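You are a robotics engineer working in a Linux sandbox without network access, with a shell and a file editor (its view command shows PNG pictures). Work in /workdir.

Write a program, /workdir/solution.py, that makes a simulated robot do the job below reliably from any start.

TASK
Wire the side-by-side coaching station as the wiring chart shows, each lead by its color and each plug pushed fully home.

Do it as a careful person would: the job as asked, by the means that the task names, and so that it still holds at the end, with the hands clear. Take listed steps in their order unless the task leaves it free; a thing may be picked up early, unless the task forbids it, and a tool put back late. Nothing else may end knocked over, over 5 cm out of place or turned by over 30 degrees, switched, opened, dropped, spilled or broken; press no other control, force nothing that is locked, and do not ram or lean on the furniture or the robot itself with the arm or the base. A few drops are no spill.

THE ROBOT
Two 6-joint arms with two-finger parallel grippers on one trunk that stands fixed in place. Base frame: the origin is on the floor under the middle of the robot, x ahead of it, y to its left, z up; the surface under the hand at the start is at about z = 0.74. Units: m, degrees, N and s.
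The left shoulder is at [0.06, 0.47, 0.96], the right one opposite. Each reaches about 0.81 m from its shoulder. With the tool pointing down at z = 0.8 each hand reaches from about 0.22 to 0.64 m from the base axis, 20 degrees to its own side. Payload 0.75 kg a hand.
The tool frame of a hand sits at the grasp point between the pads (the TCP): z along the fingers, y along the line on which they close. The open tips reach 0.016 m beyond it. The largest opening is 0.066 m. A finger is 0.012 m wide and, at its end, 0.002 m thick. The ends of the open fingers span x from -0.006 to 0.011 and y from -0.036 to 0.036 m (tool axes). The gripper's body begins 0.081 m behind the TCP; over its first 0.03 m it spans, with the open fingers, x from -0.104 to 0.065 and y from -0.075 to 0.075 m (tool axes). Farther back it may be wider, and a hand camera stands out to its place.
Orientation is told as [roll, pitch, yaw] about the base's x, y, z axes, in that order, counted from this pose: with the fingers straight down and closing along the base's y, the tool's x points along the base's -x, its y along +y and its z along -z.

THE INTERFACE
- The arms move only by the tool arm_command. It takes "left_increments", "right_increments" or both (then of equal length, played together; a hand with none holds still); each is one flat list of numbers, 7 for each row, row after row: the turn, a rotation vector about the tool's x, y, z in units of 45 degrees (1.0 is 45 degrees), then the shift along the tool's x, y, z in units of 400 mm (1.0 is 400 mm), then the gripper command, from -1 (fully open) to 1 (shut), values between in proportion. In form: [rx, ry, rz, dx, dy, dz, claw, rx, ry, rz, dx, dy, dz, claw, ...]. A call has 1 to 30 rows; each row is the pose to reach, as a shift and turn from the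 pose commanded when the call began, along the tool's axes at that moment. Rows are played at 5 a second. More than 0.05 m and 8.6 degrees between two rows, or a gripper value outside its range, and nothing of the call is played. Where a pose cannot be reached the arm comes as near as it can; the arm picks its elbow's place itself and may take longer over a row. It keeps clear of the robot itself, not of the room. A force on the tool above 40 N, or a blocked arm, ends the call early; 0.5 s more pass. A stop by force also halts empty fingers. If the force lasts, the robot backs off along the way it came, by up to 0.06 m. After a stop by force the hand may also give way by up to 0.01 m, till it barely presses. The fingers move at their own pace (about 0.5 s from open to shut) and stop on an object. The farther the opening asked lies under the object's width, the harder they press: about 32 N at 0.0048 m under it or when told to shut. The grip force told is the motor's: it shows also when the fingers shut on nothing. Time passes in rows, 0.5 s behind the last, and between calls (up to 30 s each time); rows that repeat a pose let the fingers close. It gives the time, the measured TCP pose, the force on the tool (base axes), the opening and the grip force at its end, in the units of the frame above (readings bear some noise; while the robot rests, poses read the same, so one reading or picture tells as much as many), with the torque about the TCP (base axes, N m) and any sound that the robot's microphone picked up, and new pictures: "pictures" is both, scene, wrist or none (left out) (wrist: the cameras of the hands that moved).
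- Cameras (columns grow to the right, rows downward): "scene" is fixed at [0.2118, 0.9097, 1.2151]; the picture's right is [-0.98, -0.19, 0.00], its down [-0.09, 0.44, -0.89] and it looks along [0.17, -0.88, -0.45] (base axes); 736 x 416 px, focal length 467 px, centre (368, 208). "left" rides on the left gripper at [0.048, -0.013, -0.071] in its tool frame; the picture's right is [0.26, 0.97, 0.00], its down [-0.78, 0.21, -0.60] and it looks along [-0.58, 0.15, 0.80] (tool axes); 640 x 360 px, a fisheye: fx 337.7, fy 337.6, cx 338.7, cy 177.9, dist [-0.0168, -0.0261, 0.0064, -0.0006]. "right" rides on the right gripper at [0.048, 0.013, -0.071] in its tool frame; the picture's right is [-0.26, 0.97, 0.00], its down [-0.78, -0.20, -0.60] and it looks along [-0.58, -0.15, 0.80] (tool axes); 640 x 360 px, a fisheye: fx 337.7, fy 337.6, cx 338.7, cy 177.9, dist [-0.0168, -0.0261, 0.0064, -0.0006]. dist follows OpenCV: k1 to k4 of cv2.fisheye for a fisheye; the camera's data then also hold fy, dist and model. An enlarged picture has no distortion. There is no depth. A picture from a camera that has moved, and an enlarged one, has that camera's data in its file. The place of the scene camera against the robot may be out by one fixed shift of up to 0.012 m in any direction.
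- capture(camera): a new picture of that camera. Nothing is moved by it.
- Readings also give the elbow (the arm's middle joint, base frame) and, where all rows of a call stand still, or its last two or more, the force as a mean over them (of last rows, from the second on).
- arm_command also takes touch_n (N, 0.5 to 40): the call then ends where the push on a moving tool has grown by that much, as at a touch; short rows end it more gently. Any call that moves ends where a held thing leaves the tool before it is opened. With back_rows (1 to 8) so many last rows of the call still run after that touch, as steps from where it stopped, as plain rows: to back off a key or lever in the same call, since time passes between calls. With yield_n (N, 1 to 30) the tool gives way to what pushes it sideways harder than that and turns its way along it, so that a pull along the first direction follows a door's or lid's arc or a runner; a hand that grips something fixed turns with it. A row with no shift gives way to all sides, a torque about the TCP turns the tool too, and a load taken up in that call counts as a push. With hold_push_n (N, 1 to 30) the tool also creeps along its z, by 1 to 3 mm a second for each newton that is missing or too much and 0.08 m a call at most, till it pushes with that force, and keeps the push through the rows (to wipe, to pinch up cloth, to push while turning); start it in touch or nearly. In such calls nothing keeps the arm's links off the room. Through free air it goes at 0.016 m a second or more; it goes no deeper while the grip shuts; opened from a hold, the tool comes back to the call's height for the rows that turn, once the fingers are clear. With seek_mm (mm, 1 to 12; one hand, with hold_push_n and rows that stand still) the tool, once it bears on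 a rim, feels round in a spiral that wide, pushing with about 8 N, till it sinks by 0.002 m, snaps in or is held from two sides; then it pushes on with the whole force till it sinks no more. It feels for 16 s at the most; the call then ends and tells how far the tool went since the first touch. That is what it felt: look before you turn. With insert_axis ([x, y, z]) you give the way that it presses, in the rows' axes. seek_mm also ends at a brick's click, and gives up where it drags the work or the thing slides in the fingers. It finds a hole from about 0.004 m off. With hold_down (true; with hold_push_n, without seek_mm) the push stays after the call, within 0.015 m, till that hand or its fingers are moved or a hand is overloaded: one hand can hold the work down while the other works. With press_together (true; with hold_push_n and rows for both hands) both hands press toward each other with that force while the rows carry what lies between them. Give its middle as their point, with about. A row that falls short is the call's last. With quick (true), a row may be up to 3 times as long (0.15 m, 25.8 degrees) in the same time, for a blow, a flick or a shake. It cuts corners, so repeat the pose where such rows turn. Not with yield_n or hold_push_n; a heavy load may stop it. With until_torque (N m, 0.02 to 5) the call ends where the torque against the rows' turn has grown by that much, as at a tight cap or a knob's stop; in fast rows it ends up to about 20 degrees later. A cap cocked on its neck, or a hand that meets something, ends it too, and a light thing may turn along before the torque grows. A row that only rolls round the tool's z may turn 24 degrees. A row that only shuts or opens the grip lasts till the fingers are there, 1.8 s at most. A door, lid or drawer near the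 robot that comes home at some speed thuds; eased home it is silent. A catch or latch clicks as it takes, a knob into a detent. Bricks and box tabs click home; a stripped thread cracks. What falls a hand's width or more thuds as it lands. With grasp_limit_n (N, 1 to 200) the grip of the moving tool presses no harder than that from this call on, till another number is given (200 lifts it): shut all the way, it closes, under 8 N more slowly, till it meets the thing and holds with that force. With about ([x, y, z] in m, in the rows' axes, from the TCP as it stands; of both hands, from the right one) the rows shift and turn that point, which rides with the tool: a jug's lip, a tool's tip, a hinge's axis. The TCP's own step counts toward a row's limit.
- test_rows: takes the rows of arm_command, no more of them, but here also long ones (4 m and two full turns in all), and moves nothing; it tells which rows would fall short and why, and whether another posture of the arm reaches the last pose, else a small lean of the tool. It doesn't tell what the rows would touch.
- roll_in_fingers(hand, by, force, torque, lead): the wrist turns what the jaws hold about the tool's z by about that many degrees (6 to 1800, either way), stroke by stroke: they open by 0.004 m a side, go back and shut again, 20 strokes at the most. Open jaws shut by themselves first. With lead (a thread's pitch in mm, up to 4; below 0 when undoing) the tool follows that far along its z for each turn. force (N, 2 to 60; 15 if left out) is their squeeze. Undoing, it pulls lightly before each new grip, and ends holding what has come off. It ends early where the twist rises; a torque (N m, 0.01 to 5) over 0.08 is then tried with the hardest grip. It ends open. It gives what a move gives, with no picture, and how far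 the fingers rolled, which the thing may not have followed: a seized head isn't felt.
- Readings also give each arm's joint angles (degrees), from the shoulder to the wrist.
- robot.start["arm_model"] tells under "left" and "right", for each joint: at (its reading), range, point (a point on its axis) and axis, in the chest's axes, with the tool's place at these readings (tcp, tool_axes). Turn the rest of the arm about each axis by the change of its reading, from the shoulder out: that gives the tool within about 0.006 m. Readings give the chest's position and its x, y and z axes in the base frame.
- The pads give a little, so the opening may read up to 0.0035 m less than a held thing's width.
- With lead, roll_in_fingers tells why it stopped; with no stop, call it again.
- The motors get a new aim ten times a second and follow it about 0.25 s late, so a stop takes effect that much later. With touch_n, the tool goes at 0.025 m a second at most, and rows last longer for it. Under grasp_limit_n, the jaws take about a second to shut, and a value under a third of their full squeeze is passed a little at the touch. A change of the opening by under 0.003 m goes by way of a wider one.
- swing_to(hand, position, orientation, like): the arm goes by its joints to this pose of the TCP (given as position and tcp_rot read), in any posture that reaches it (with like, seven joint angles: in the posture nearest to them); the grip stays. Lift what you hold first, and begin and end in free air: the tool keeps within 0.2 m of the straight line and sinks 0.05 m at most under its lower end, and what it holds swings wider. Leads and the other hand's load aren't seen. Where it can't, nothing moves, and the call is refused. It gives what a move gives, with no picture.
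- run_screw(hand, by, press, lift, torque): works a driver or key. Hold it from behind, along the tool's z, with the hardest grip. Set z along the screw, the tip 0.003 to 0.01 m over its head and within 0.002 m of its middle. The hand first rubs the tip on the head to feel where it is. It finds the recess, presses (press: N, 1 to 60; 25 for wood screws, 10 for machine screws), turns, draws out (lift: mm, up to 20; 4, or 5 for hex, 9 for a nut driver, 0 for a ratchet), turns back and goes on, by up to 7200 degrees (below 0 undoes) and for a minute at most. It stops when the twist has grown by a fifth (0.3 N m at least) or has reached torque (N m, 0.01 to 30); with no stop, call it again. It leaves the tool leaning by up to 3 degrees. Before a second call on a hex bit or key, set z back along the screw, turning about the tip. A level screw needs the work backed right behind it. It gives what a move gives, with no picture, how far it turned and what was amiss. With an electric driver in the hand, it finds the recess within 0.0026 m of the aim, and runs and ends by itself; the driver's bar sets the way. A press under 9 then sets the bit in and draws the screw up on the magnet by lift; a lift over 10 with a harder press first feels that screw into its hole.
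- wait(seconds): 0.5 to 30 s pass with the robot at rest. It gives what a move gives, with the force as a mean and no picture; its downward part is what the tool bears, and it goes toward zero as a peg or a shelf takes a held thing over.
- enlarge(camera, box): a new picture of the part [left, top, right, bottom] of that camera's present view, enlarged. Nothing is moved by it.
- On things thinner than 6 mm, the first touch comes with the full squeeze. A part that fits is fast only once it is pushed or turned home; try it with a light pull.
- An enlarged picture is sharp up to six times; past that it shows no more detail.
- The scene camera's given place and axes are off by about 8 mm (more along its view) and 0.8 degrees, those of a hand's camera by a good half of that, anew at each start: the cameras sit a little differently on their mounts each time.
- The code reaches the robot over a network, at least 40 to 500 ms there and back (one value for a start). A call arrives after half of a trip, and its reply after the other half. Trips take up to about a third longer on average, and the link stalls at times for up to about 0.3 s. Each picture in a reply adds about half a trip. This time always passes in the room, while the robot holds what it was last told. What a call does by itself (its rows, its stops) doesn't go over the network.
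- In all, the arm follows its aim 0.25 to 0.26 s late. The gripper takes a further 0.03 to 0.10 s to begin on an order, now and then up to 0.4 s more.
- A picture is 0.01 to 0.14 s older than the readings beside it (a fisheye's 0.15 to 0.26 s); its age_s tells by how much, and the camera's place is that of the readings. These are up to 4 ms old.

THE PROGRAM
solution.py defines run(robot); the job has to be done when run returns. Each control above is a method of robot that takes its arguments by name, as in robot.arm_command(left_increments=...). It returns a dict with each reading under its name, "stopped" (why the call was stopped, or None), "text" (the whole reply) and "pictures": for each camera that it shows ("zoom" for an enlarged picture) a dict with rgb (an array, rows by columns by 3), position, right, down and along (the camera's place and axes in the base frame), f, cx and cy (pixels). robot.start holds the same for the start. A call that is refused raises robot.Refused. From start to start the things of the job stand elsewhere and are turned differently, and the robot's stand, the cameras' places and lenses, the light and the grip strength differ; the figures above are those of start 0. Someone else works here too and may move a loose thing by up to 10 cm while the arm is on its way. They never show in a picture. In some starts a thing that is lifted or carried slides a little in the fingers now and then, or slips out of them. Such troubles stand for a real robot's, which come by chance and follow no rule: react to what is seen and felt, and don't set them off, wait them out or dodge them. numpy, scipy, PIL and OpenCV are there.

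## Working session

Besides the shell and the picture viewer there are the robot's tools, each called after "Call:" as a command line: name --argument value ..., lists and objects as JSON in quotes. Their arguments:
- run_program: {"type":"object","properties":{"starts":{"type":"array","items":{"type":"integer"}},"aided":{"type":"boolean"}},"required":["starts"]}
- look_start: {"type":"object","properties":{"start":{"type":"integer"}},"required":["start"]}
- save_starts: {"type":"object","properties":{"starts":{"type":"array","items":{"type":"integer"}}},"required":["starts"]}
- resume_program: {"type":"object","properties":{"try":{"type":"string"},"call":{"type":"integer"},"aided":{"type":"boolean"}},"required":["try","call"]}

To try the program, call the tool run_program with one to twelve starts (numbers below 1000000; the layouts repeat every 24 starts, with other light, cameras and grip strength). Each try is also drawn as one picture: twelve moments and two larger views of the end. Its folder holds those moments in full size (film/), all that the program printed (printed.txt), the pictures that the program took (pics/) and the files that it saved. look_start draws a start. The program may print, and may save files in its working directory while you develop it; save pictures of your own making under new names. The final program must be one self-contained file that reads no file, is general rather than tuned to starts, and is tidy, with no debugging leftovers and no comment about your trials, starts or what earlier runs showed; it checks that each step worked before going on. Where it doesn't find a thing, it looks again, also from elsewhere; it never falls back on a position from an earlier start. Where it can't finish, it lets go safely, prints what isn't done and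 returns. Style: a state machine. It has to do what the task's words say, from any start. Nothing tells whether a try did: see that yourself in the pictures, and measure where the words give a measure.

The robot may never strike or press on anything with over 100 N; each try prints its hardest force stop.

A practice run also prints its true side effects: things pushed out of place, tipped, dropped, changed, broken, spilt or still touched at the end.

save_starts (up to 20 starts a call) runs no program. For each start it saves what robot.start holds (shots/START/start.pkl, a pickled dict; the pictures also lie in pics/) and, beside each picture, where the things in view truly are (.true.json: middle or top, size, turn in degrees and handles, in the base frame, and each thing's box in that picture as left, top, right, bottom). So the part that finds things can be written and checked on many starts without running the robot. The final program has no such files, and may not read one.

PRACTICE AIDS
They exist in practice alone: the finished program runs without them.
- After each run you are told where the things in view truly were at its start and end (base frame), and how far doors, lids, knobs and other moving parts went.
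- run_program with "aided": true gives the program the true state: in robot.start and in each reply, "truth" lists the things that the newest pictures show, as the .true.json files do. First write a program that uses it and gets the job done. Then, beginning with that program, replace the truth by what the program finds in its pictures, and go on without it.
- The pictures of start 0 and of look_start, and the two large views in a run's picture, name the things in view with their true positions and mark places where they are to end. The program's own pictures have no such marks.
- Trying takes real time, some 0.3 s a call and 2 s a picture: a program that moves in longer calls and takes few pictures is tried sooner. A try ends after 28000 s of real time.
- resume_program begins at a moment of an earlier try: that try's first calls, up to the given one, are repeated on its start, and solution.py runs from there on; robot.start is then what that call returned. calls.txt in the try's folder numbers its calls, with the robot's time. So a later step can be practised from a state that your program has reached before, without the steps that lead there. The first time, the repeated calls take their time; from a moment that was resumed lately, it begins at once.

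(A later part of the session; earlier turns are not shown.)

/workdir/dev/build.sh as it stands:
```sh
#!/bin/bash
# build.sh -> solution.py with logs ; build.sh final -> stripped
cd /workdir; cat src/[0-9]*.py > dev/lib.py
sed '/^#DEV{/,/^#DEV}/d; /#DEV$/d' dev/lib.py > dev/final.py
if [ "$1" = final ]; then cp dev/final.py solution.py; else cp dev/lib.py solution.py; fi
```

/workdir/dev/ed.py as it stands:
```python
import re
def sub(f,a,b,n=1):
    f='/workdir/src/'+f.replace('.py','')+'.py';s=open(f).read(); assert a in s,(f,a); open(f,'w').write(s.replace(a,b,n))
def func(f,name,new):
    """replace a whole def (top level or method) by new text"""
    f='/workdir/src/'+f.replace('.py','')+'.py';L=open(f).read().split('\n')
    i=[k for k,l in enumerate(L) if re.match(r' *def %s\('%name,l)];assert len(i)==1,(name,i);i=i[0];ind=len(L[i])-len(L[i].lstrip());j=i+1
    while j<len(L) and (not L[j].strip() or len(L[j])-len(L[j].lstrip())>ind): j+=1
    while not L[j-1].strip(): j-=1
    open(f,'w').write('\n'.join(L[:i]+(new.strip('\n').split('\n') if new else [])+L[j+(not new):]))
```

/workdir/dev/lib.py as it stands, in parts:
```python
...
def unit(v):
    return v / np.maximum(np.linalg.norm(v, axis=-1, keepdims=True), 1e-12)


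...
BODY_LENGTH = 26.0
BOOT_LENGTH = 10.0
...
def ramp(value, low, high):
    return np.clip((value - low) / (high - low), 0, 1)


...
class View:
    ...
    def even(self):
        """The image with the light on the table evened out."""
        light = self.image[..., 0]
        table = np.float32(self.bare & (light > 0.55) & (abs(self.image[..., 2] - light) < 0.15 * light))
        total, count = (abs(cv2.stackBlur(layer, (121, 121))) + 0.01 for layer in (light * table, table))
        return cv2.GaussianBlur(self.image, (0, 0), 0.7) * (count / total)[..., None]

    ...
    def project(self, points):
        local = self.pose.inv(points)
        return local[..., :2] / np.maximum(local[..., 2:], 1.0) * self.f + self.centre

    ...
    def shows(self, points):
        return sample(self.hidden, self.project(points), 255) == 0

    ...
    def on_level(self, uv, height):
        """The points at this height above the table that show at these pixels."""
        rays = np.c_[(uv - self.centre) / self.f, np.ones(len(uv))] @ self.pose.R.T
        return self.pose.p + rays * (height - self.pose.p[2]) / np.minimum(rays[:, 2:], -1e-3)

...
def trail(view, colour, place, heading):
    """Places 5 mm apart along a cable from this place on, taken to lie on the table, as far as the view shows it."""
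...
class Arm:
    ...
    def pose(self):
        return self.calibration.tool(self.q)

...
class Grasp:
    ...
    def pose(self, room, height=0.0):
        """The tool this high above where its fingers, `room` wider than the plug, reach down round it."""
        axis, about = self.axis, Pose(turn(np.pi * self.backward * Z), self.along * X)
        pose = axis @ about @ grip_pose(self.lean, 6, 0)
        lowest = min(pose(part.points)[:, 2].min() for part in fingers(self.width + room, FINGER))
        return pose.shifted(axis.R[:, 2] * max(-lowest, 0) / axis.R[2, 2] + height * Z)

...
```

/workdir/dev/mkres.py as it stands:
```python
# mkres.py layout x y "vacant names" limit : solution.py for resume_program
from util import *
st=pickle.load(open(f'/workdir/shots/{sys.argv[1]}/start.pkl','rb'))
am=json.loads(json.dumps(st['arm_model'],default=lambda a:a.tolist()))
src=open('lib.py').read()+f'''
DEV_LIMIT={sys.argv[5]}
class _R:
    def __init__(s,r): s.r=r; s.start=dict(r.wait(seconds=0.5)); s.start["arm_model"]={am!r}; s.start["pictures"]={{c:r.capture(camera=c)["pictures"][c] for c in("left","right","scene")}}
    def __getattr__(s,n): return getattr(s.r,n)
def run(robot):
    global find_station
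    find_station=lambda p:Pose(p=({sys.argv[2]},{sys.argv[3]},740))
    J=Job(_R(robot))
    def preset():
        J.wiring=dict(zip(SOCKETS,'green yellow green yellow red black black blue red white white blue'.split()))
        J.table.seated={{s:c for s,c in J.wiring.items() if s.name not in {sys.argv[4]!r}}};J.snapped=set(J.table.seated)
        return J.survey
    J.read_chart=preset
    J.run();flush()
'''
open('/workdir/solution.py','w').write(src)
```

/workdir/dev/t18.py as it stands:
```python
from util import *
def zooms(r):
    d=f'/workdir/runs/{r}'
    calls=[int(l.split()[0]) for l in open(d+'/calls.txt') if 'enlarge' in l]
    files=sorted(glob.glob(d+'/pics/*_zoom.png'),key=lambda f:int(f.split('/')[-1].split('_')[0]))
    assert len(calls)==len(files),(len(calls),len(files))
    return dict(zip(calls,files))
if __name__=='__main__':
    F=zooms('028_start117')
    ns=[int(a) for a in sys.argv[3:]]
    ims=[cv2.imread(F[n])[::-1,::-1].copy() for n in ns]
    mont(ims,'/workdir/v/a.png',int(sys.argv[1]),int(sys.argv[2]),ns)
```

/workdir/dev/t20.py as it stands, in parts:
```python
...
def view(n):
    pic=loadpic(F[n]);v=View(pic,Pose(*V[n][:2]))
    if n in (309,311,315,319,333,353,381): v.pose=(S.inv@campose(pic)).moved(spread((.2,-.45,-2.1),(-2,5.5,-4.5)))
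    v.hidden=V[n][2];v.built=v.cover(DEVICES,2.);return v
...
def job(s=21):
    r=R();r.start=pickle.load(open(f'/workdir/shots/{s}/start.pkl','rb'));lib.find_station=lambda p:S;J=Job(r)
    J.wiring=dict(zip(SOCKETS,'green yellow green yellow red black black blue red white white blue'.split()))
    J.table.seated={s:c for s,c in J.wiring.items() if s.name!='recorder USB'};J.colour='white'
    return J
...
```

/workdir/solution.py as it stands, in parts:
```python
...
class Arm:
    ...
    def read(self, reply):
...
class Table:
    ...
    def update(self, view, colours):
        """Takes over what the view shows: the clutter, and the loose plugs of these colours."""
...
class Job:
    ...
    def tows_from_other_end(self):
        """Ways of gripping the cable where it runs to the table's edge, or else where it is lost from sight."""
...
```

View /workdir/v/a.png

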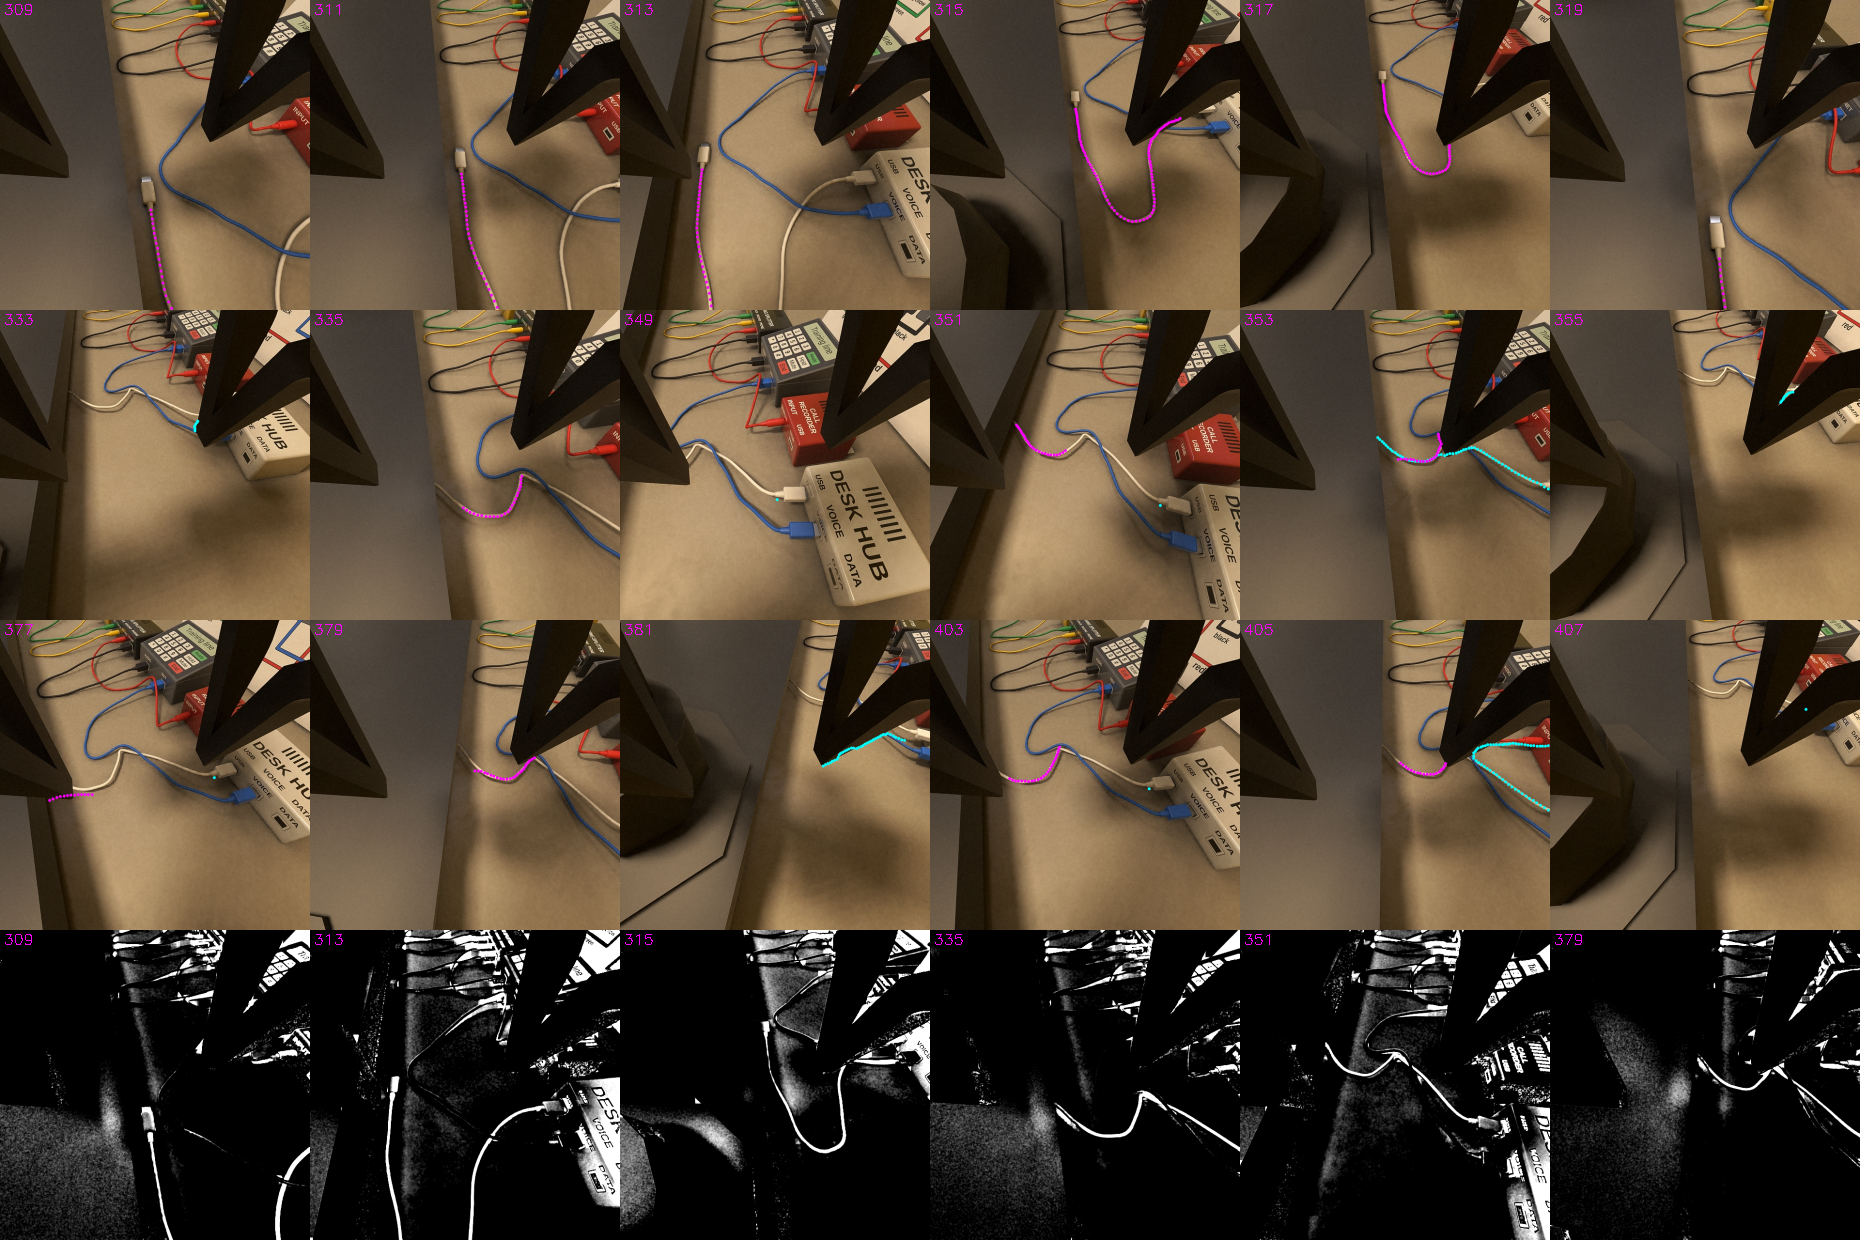

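```bash
cd /workdir/dev; cat > e10.py <<'E'
from ed import *
func('20_view','strands','''
    def strands(self, colour):
        """Where a cable of that colour shows. In shade, a white one is told by being paler than what lies round it."""
        likeness = self.likeness(colour)
        if colour == "white":
            pale = cv2.blur(self.rgb.min(axis=2), (3, 3))
            shaded = cv2.medianBlur(np.uint8(self.even[..., 0] < 0.85), 25)
            likeness = np.maximum(likeness, shaded * ramp(pale / (cv2.medianBlur(pale, 25) + np.float32(4)), 1.12, 1.35))
        return likeness * (self.hidden == 0)
''')
func('40_plugs','follow_cord','''
def follow_cord(view, plug):
    """The trail of a plug's cable, which is picked up behind the boot or a little to either side."""
    boot, place = view.on_level(view.project(plug.pose(np.outer((-BODY_LENGTH, -BODY_LENGTH - BOOT_LENGTH), X))), 2.0)
    heading, across = np.arctan2(*(place - boot)[1::-1]), np.cross(Z, unit(place - boot))
    paths = (trail(view, plug.colour, place + aside * across, heading) for aside in (0, -6, 6))
    return next((path for path in paths if len(path) > 2), place[None])
''')
E
python e10.py; cat /workdir/src/[0-9]*.py > lib.py; time timeout 300 python t21.py | cut -c1-150
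```

```text
309
311
313
     3 6.8 right [-211.54 -396.9     2.  ] 109 38 12 False Tow(end=array([-226.04, -242.84,    5.  ]), length=160.0, least=40.0)
      haul [ -72.49 -413.29  128.  ] Tow(end=array([-136.74, -341.96,    5.  ]), length=160.0, least=-10)
      down [ -53.32 -491.15    4.5 ] [-127.09 -359.17    5.  ]
315
     5 6.0 right [-206.88 -405.56    2.  ] 105 22 12 False Tow(end=array([-226.04, -242.84,    5.  ]), length=170.0, least=40.0)
      haul [ -52.94 -448.97   75.4 ] Tow(end=array([-150.93, -332.29,    5.  ]), length=170.0, least=-10)
      down [ -73.93 -491.5     4.5 ] [-145.76 -342.95    5.  ]
317
     5 6.2 right [-218.98 -376.21    2.  ] 107 22 22 False Tow(end=array([-226.04, -242.84,    5.  ]), length=140.0, least=40.0)
      haul [ -72.71 -418.39   65.8 ] Tow(end=array([-154.  , -325.32,    5.  ]), length=140.0, least=-10)
      down [ -52.03 -430.27    4.5 ] [-145.78 -333.82    5.  ]
319
333
335
     5 1.5 right [-208.7  -233.82    2.  ] 150 22 0 False Tow(end=array([-220., -224.,    2.]), length=265.0, least=40.0)
      haul [  32.16 -300.24  176.6 ] Tow(end=array([-156.97, -243.06,    2.  ]), length=265.0, least=-10)
      down [ -52.06 -470.29    4.5 ] [-156.97 -243.06    2.  ]
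349
351
     5 4.0 right [-218.56 -227.87    2.  ] 146 22 12 False Tow(end=array([-255., -187.,    2.]), length=305.0, least=40.0)
      haul [  11.78 -292.35  202.2 ] Tow(end=array([-200.61, -208.48,    2.  ]), length=305.0, least=-10)
      down [ -51.88 -490.15    4.5 ] [-192.25 -224.24    2.  ]
353
355
377
379
     5 2.8 right [-208.7  -229.82    2.  ] 148 22 0 False Tow(end=array([-220., -220.,    2.]), length=265.0, least=40.0)
      haul [  32.11 -296.48  176.6 ] Tow(end=array([-156.96, -239.12,    2.  ]), length=265.0, least=-10)
      down [ -52.14 -470.36    4.5 ] [-156.96 -239.12    2.  ]
381
403
405
     5 2.9 right [-190.56 -237.5     2.  ] 168 22 0 False Tow(end=array([-220., -220.,    2.]), length=285.0, least=40.0)
      haul [  12.42 -302.07  150.8 ] Tow(end=array([-215.62, -221.55,    2.  ]), length=285.0, least=-10)
      down [ -70.67 -429.05    4.5 ] [-215.62 -221.55    2.  ]
407
real	0m19.027s
user	0m17.735s
sys	0m1.081s
```

View /workdir/v/a.png

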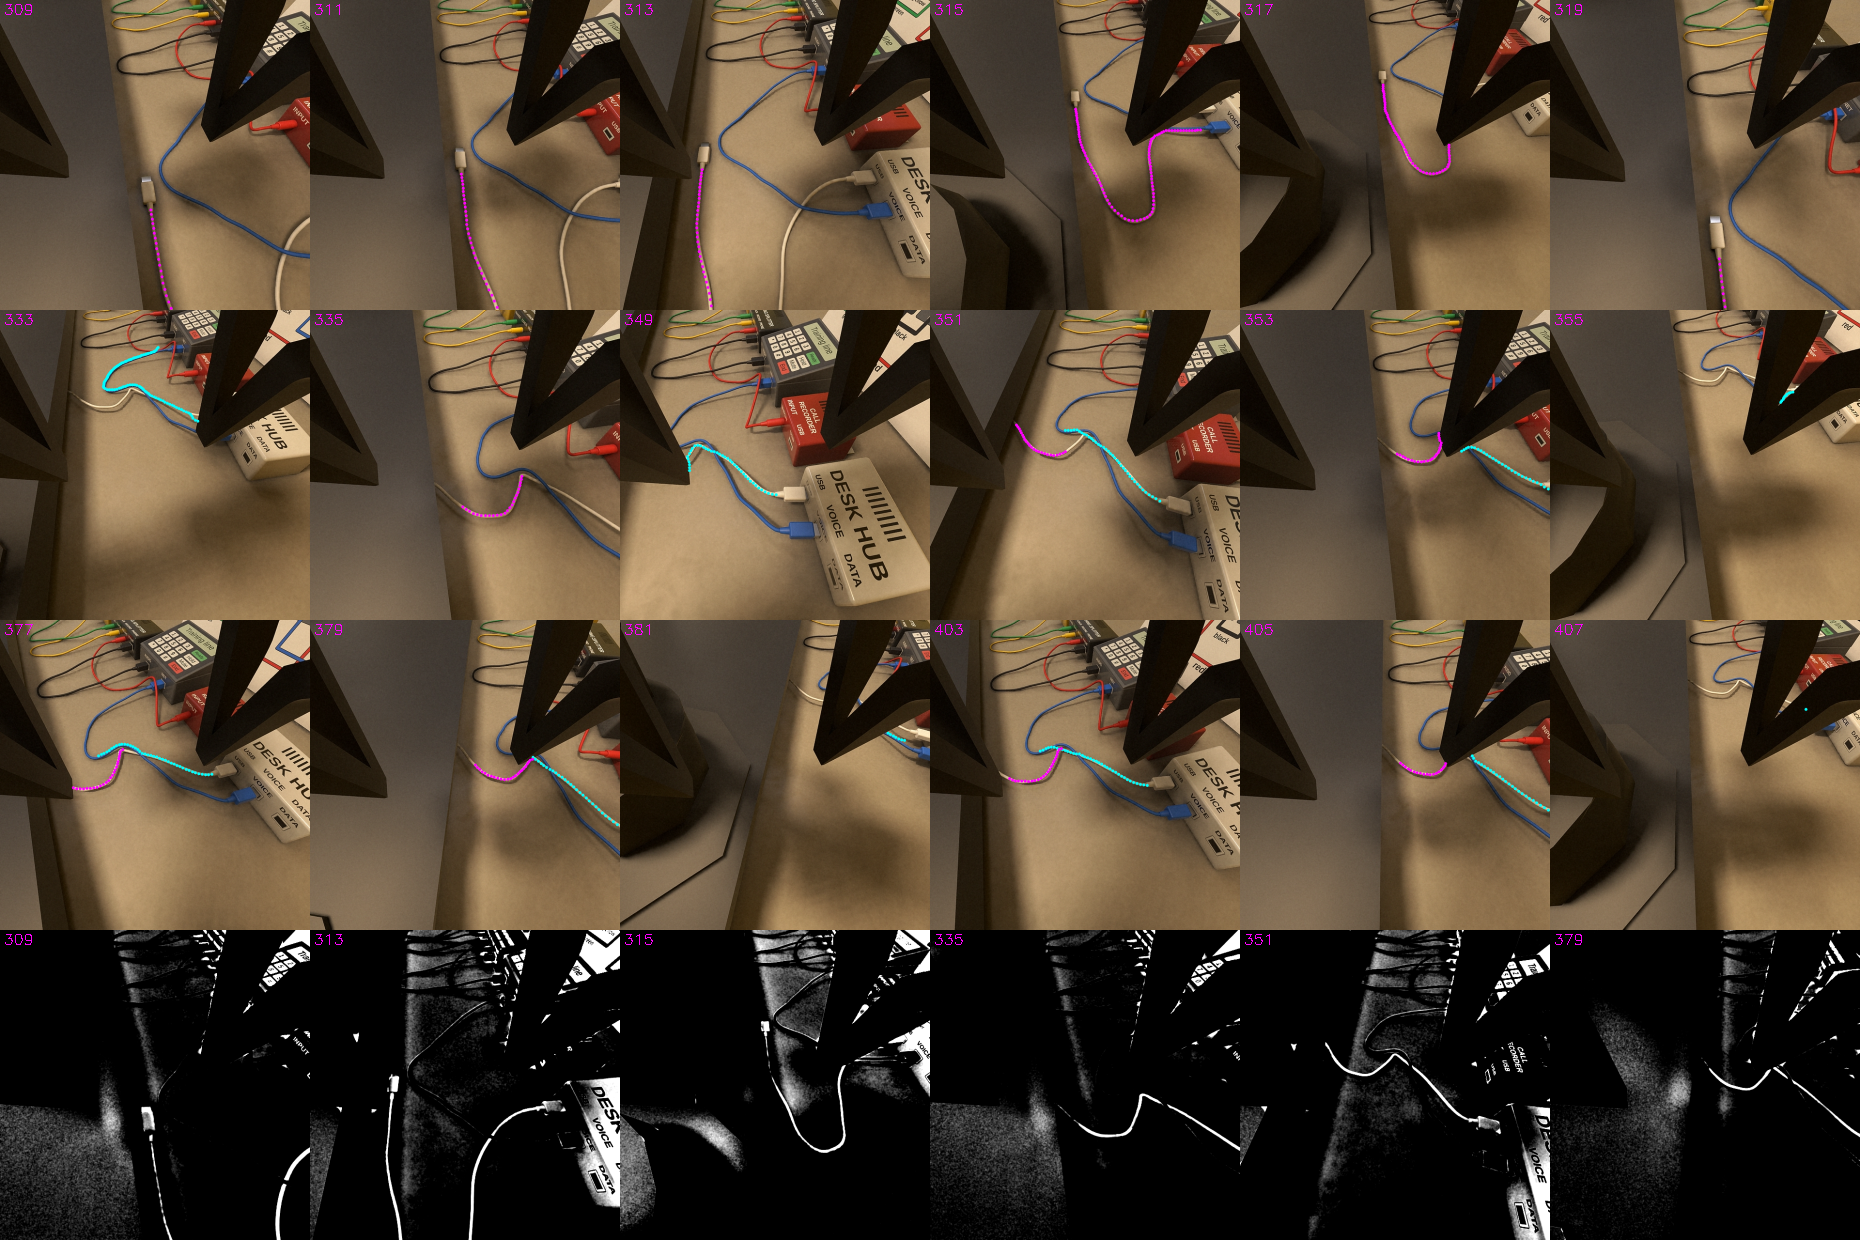

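```bash
cd /workdir/dev; ./build.sh; python lint.py; python mkres.py 21 432 38 "recorder USB" 930; grep -n "DEV_STOP" ../solution.py | head -3; python - <<'E'
src=open('/workdir/solution.py').read();compile(src,'s','exec');print('ok')
E
cat > t22.py <<'E'
from t20 import *
# dry run of the changed job methods on stored views
for seq in ((351,335,335,335,355,357),(377,379,379,379),(349,335,335,335)):
    J=job();it=iter(seq);J.stuck=None
    def look(point):
        v=view(next(it));print('  look',point);return v,J.table.update(v,['white'])
    J.look_at_cord=look
    o=J.tows_from_other_end();print(len(o),o and min(o,key=lambda x:x[0])[2])
E
timeout 100 python t22.py
```

```text
undefined colour top
undefined sides top
undefined y top
unused []
2144 lines; over 120: 55 max 146
123:DEV_STOP = None
1715:            if _state["t"] > DEV_LIMIT or state.__name__ == DEV_STOP: break  #DEV
ok
  look [-130. -304.    0.]
  look [-168.54 -187.02    2.  ]
  look [-168.54 -187.02    2.  ]
  look [-235.   -187.02    0.  ]
5 Tow(end=array([-220., -224.,    2.]), length=np.float64(236.6321634768865), least=40.0)
  look [-130. -304.    0.]
  look [-169.4  -186.51    2.  ]
  look [-169.4  -186.51    2.  ]
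  look [-235.   -186.51    0.  ]
5 Tow(end=array([-220., -220.,    2.]), length=np.float64(224.31586250574114), least=40.0)
  look [-130. -304.    0.]
  look [-147.2 -234.1    2. ]
  look [-147.2 -234.1    2. ]
  look [-235.  -234.1    0. ]
5 Tow(end=array([-220., -224.,    2.]), length=np.float64(216.50315207072003), least=40.0)
```

Call:
resume_program --try "028_start117" --call 331

```text
start 117: the program ran to its end; ended at 900 s after 165 calls; force stops 0; side effects: none; picture: runs/029_start117/film.png
truly, at the start (base frame, m): green lead middle [0.257, 0.301, 0.743]; green plug middle [0.184, 0.415, 0.746], turned 22.0 degrees; green plug middle [0.228, 0.433, 0.746], turned 22.0 degrees; black lead middle [0.32, -0.031, 0.743]; black plug middle [0.223, 0.061, 0.746], turned 36.0 degrees; black plug middle [0.262, 0.09, 0.746], turned 36.0 degrees; white lead middle [0.251, -0.332, 0.742]; white plug middle [0.206, -0.207, 0.745], turned 9.0 degrees; white plug middle [0.253, -0.199, 0.745], turned 9.0 degrees; yellow lead middle [0.397, 0.363, 0.743]; yellow plug middle [0.362, 0.492, 0.746], turned 8.0 degrees; yellow plug middle [0.409, 0.499, 0.746], turned 8.0 degrees; red lead middle [0.384, -0.05, 0.744]; red plug middle [0.337, 0.073, 0.746], turned 15.0 degrees; red plug middle [0.383, 0.086, 0.746], turned 15.0 degrees; blue lead middle [0.32, -0.304, 0.743]
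truly, at the end (base frame, m): green lead middle [0.294, 0.309, 0.751]; green plug middle [0.419, 0.405, 0.768], turned -90.0 degrees; green plug middle [0.419, 0.225, 0.768], turned -90.0 degrees; black lead middle [0.288, 0.058, 0.753]; black plug middle [0.419, 0.105, 0.768], turned -90.0 degrees; black plug middle [0.419, 0.015, 0.768], turned -90.0 degrees; white lead middle [0.301, -0.232, 0.751]; white plug middle [0.416, -0.191, 0.768], turned -90.0 degrees; white plug middle [0.416, -0.265, 0.767], turned -90.0 degrees; yellow lead middle [0.293, 0.231, 0.75]; yellow plug middle [0.419, 0.31, 0.768], turned -89.0 degrees; yellow plug middle [0.419, 0.185, 0.768], turned -89.0 degrees; red lead middle [0.366, -0.002, 0.76]; red plug middle [0.419, 0.145, 0.768], turned -90.0 degrees; red plug middle [0.419, -0.149, 0.768], turned -90.0 degrees; blue lead middle [0.316, -0.155, 0.753]
All plugs are home.
```

```bash
cd /workdir/dev; ./build.sh final; python lint.py; cp -r ../src src_v10; cp ../solution.py final_v10.py; grep -nE "DEV|note\(|mark\(|truth|open\(|pickle|imwrite|_R\b" ../solution.py; diff final_v9.py final_v10.py; grep -E "==|haul|!!|40 N|cord" ../runs/029_start117/log.txt | cut -c1-170 | uniq -f1 | head -60
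```

```text
undefined colour top
undefined sides top
undefined y top
unused []
2144 lines; over 120: 55 max 146
163:    points = rounded_box((0.2, right, 0), (depth, left, DEVICE_HEIGHT), 4.8)
172:DEVICE_HEIGHT = 58.5
174:DEVICES = [device("green", 333.3, 398.7, 85), device("yellow", 238.3, 303.8, 85), device("black", 43.6, 208.4, 80),
569:        found = Match(view, [part.at(frame.inv) for part in DEVICES], frame, (3, 9), 12).search(sigma, 3000)[0]
572:        edges, sockets = view.edge_clues(DEVICES, 3, reach), socket_clues(view, 1.5 * reach)
586:    pose = Match(view, DEVICES, Pose(p=(520, 0, TABLE_HEIGHT)), (6, 20), 20).search(spread((0.3, 0.3, 7), (60, 60, 3)), 6000)[0]
587:    pose = Match(view, DEVICES, pose, (4, 10), 12).search(spread((0.5, 0.5, 2), (12, 20, 5)), 2000)[0]
599:BEHIND_DEVICES = Pose(turn(30 * DEG * Y), (262, 0, 177))
1231:        view.built = view.cover(DEVICES, 2.0)
1262:            view.built = view.cover(DEVICES, 2.0)
1503:        for part in DEVICES:
1505:            boxes += [[low, (*high[:2], (2 * DEVICE_HEIGHT + high[2]) / 3)], [low + 30 * X, high + 10 * Z]]
1725:            guess = BEHIND_DEVICES.shifted(y * Y)
316a317,326
>     def strands(self, colour):
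>         """Where a cable of that colour shows. In shade, a white one is told by being paler than what lies round it."""
>         likeness = self.likeness(colour)
>         if colour == "white":
>             pale = cv2.blur(self.rgb.min(axis=2), (3, 3))
>             shaded = cv2.medianBlur(np.uint8(self.even[..., 0] < 0.85), 25)
>             likeness = np.maximum(likeness, shaded * ramp(pale / (cv2.medianBlur(pale, 25) + np.float32(4)), 1.12, 1.35))
>         return likeness * (self.hidden == 0)
> 
>     @remembered
863c873
<     bends, likeness = np.radians(np.arange(-40, 41, 4)), view.likeness(colour) * (view.hidden == 0)
---
>     bends, likeness = np.radians(np.arange(-40, 41, 4)), view.strands(colour)
876c886
<     """The trail of a plug's cable."""
---
>     """The trail of a plug's cable, which is picked up behind the boot or a little to either side."""
878c888,890
<     return trail(view, plug.colour, place, np.arctan2(*(place - boot)[1::-1]))
---
>     heading, across = np.arctan2(*(place - boot)[1::-1]), np.cross(Z, unit(place - boot))
>     paths = (trail(view, plug.colour, place + aside * across, heading) for aside in (0, -6, 6))
>     return next((path for path in paths if len(path) > 2), place[None])
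883,888c895,903
<     line = grid((TABLE_EDGE + 10,), range(-620, 620), (2,))
<     across = sample(view.likeness(colour), view.project(line)) * view.shows_well(line)
<     ridge = ndimage.gaussian_filter(across, 1.5) - ndimage.gaussian_filter(across, 6)
<     starts = line[(ridge > 0.2) & (ridge == ndimage.maximum_filter(ridge, 15))]
<     paths = [trail(view, colour, start, heading * DEG)[:24] for start, heading in product(starts, (-45, 0, 45))]
<     return max((path for path in paths if len(path) > 7 and path[7, 0] > path[0, 0] + 5), key=len, default=None)
---
>     for inset in (10, 45):  # the robot's plate may hide the edge itself
>         line = grid((TABLE_EDGE + inset,), range(-620, 620), (2,))
>         across = sample(view.strands(colour), view.project(line)) * view.shows_well(line)
>         ridge = ndimage.gaussian_filter(across, 1.5) - ndimage.gaussian_filter(across, 6)
>         starts = line[(ridge > 0.2) & (ridge == ndimage.maximum_filter(ridge, 15))]
>         paths = [trail(view, colour, start, heading * DEG)[:24] for start, heading in product(starts, (-45, 0, 45))]
>         if inward := [path for path in paths if len(path) > 7 and path[7, 0] > path[0, 0] + 5]:
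>             return max(inward, key=len)
>     return None
1358c1373
<         return self.end[0] < TABLE_EDGE + 33
---
>         return self.end[0] < TABLE_EDGE + 50
1798a1814
>             self.setback("no piece of its cable can be gripped", 0.75)
1816a1833,1841
>     def trace_cord(self, plug):
>         """The cable's way from this plug as far as the table's edge, with another look where it is lost from sight."""
>         path = follow_cord(self.look_at_cord(plug.footprint(-130 * X))[0], plug)
>         for _ in range(2):
>             if 3 < len(path) < CORD_LENGTH / 5 and path[:, 0].min() > TABLE_EDGE + 30:
>                 heading = np.arctan2(*(path[-1] - path[-3])[1::-1])
>                 path = np.vstack([path[:-1], trail(self.look_at_cord(path[-1])[0], plug.colour, path[-1], heading)])
>         return path[:np.cumprod(path[1:round(CORD_LENGTH / 5), 0] > TABLE_EDGE).sum() + 1]
> 
1822,1823c1847
<             path = follow_cord(self.look_at_cord(ends[0].footprint(-130 * X))[0], ends[0])
<             path = path[np.cumprod(path[1:, 0] > TABLE_EDGE).sum()::-1]
---
>             path = self.trace_cord(ends[0])[::-1]
   0.0 == calibrate None None 0
 655.6 == preset None None 0
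 655.6 == survey None None 0
 684.8 == choose None None 0
 684.8 == search white None 0
 729.8 == choose_grasp white None 0
 729.8 == choose_cord white None 0
 729.8 !! a plug is out of sight
 732.4 cord right [-216.42 -228.5     2.  ] 149.98 lean 22.0 roll 12.0 False Tow(end=array([-259.33, -180.3 ,    2.  ]), length=215.0, least=40.0)
 732.4 == approach white None 0.5
 736.6 == take white None 0.5
 743.3 == lift white None 0.5
 744.5 == haul white None 0.5
 748.1 hauled [ -45.73 -301.81  190.45] Tow(end=array([-160.9 , -236.13,    2.  ]), length=215.0, least=-10)
 748.1 == put_down white None 0.5
 752.0 == let_go white None 0.9
 755.4 == choose white None 0.9
 755.4 == search white None 0.9
 758.3 == choose_grasp white None 0.9
 758.3 == approach white recorder USB 0.9
 765.1 == take white recorder USB 0.9
 772.0 == lift white recorder USB 0.9
 773.8 == carry white recorder USB 0.9
 781.1 == align white recorder USB 0.9
 789.7 == insert white recorder USB 0.9
 795.6 == let_go white recorder USB 0.9
 798.5 == choose white recorder USB 0.9
 798.5 == inspect white recorder USB 0.9
 798.5 == check white hub VOICE 0.9
 802.3 !! the plug is not fully home
 802.3 == press blue hub VOICE 1.0
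 816.9 == check blue hub VOICE 1.0
 820.8 !! the plug is not fully home
 820.8 == press blue hub VOICE 2.0
 834.2 == check blue hub VOICE 2.0
 838.0 == choose blue hub VOICE 2.0
 838.0 == inspect blue hub VOICE 2.0
 838.0 == check blue hub USB 2.0
 840.8 seat 0.66 [ 1.3   0.22 -0.37] recorder USB
 840.8 !! the plug is not fully home
 840.8 == press white hub USB 1.9
 854.9 == check white hub USB 1.9
 858.9 seat 0.68 [ 0.22  0.44 -0.6 ] recorder USB
 858.9 == choose white hub USB 1.9
 858.9 == inspect white hub USB 1.9
 858.9 == check white recorder INPUT 1.9
 861.6 seat 0.56 [ 0.32 -0.05 -0.17] recorder INPUT
 861.6 == choose white recorder INPUT 1.9
 861.6 == inspect white recorder INPUT 1.9
 861.6 == check white console AUDIO 1.9
 864.6 == choose white console AUDIO 1.9
 864.6 == inspect white console AUDIO 1.9
 864.6 == check white splitter RECORD 1.9
 868.0 == choose white splitter RECORD 1.9
 868.0 == inspect white splitter RECORD 1.9
 868.0 == check white splitter COACH 1.9
 871.0 !! the plug is not fully home
 871.0 == press yellow splitter COACH 1.0
 888.5 == check yellow splitter COACH 1.0
 892.6 == choose yellow splitter COACH 1.0
```

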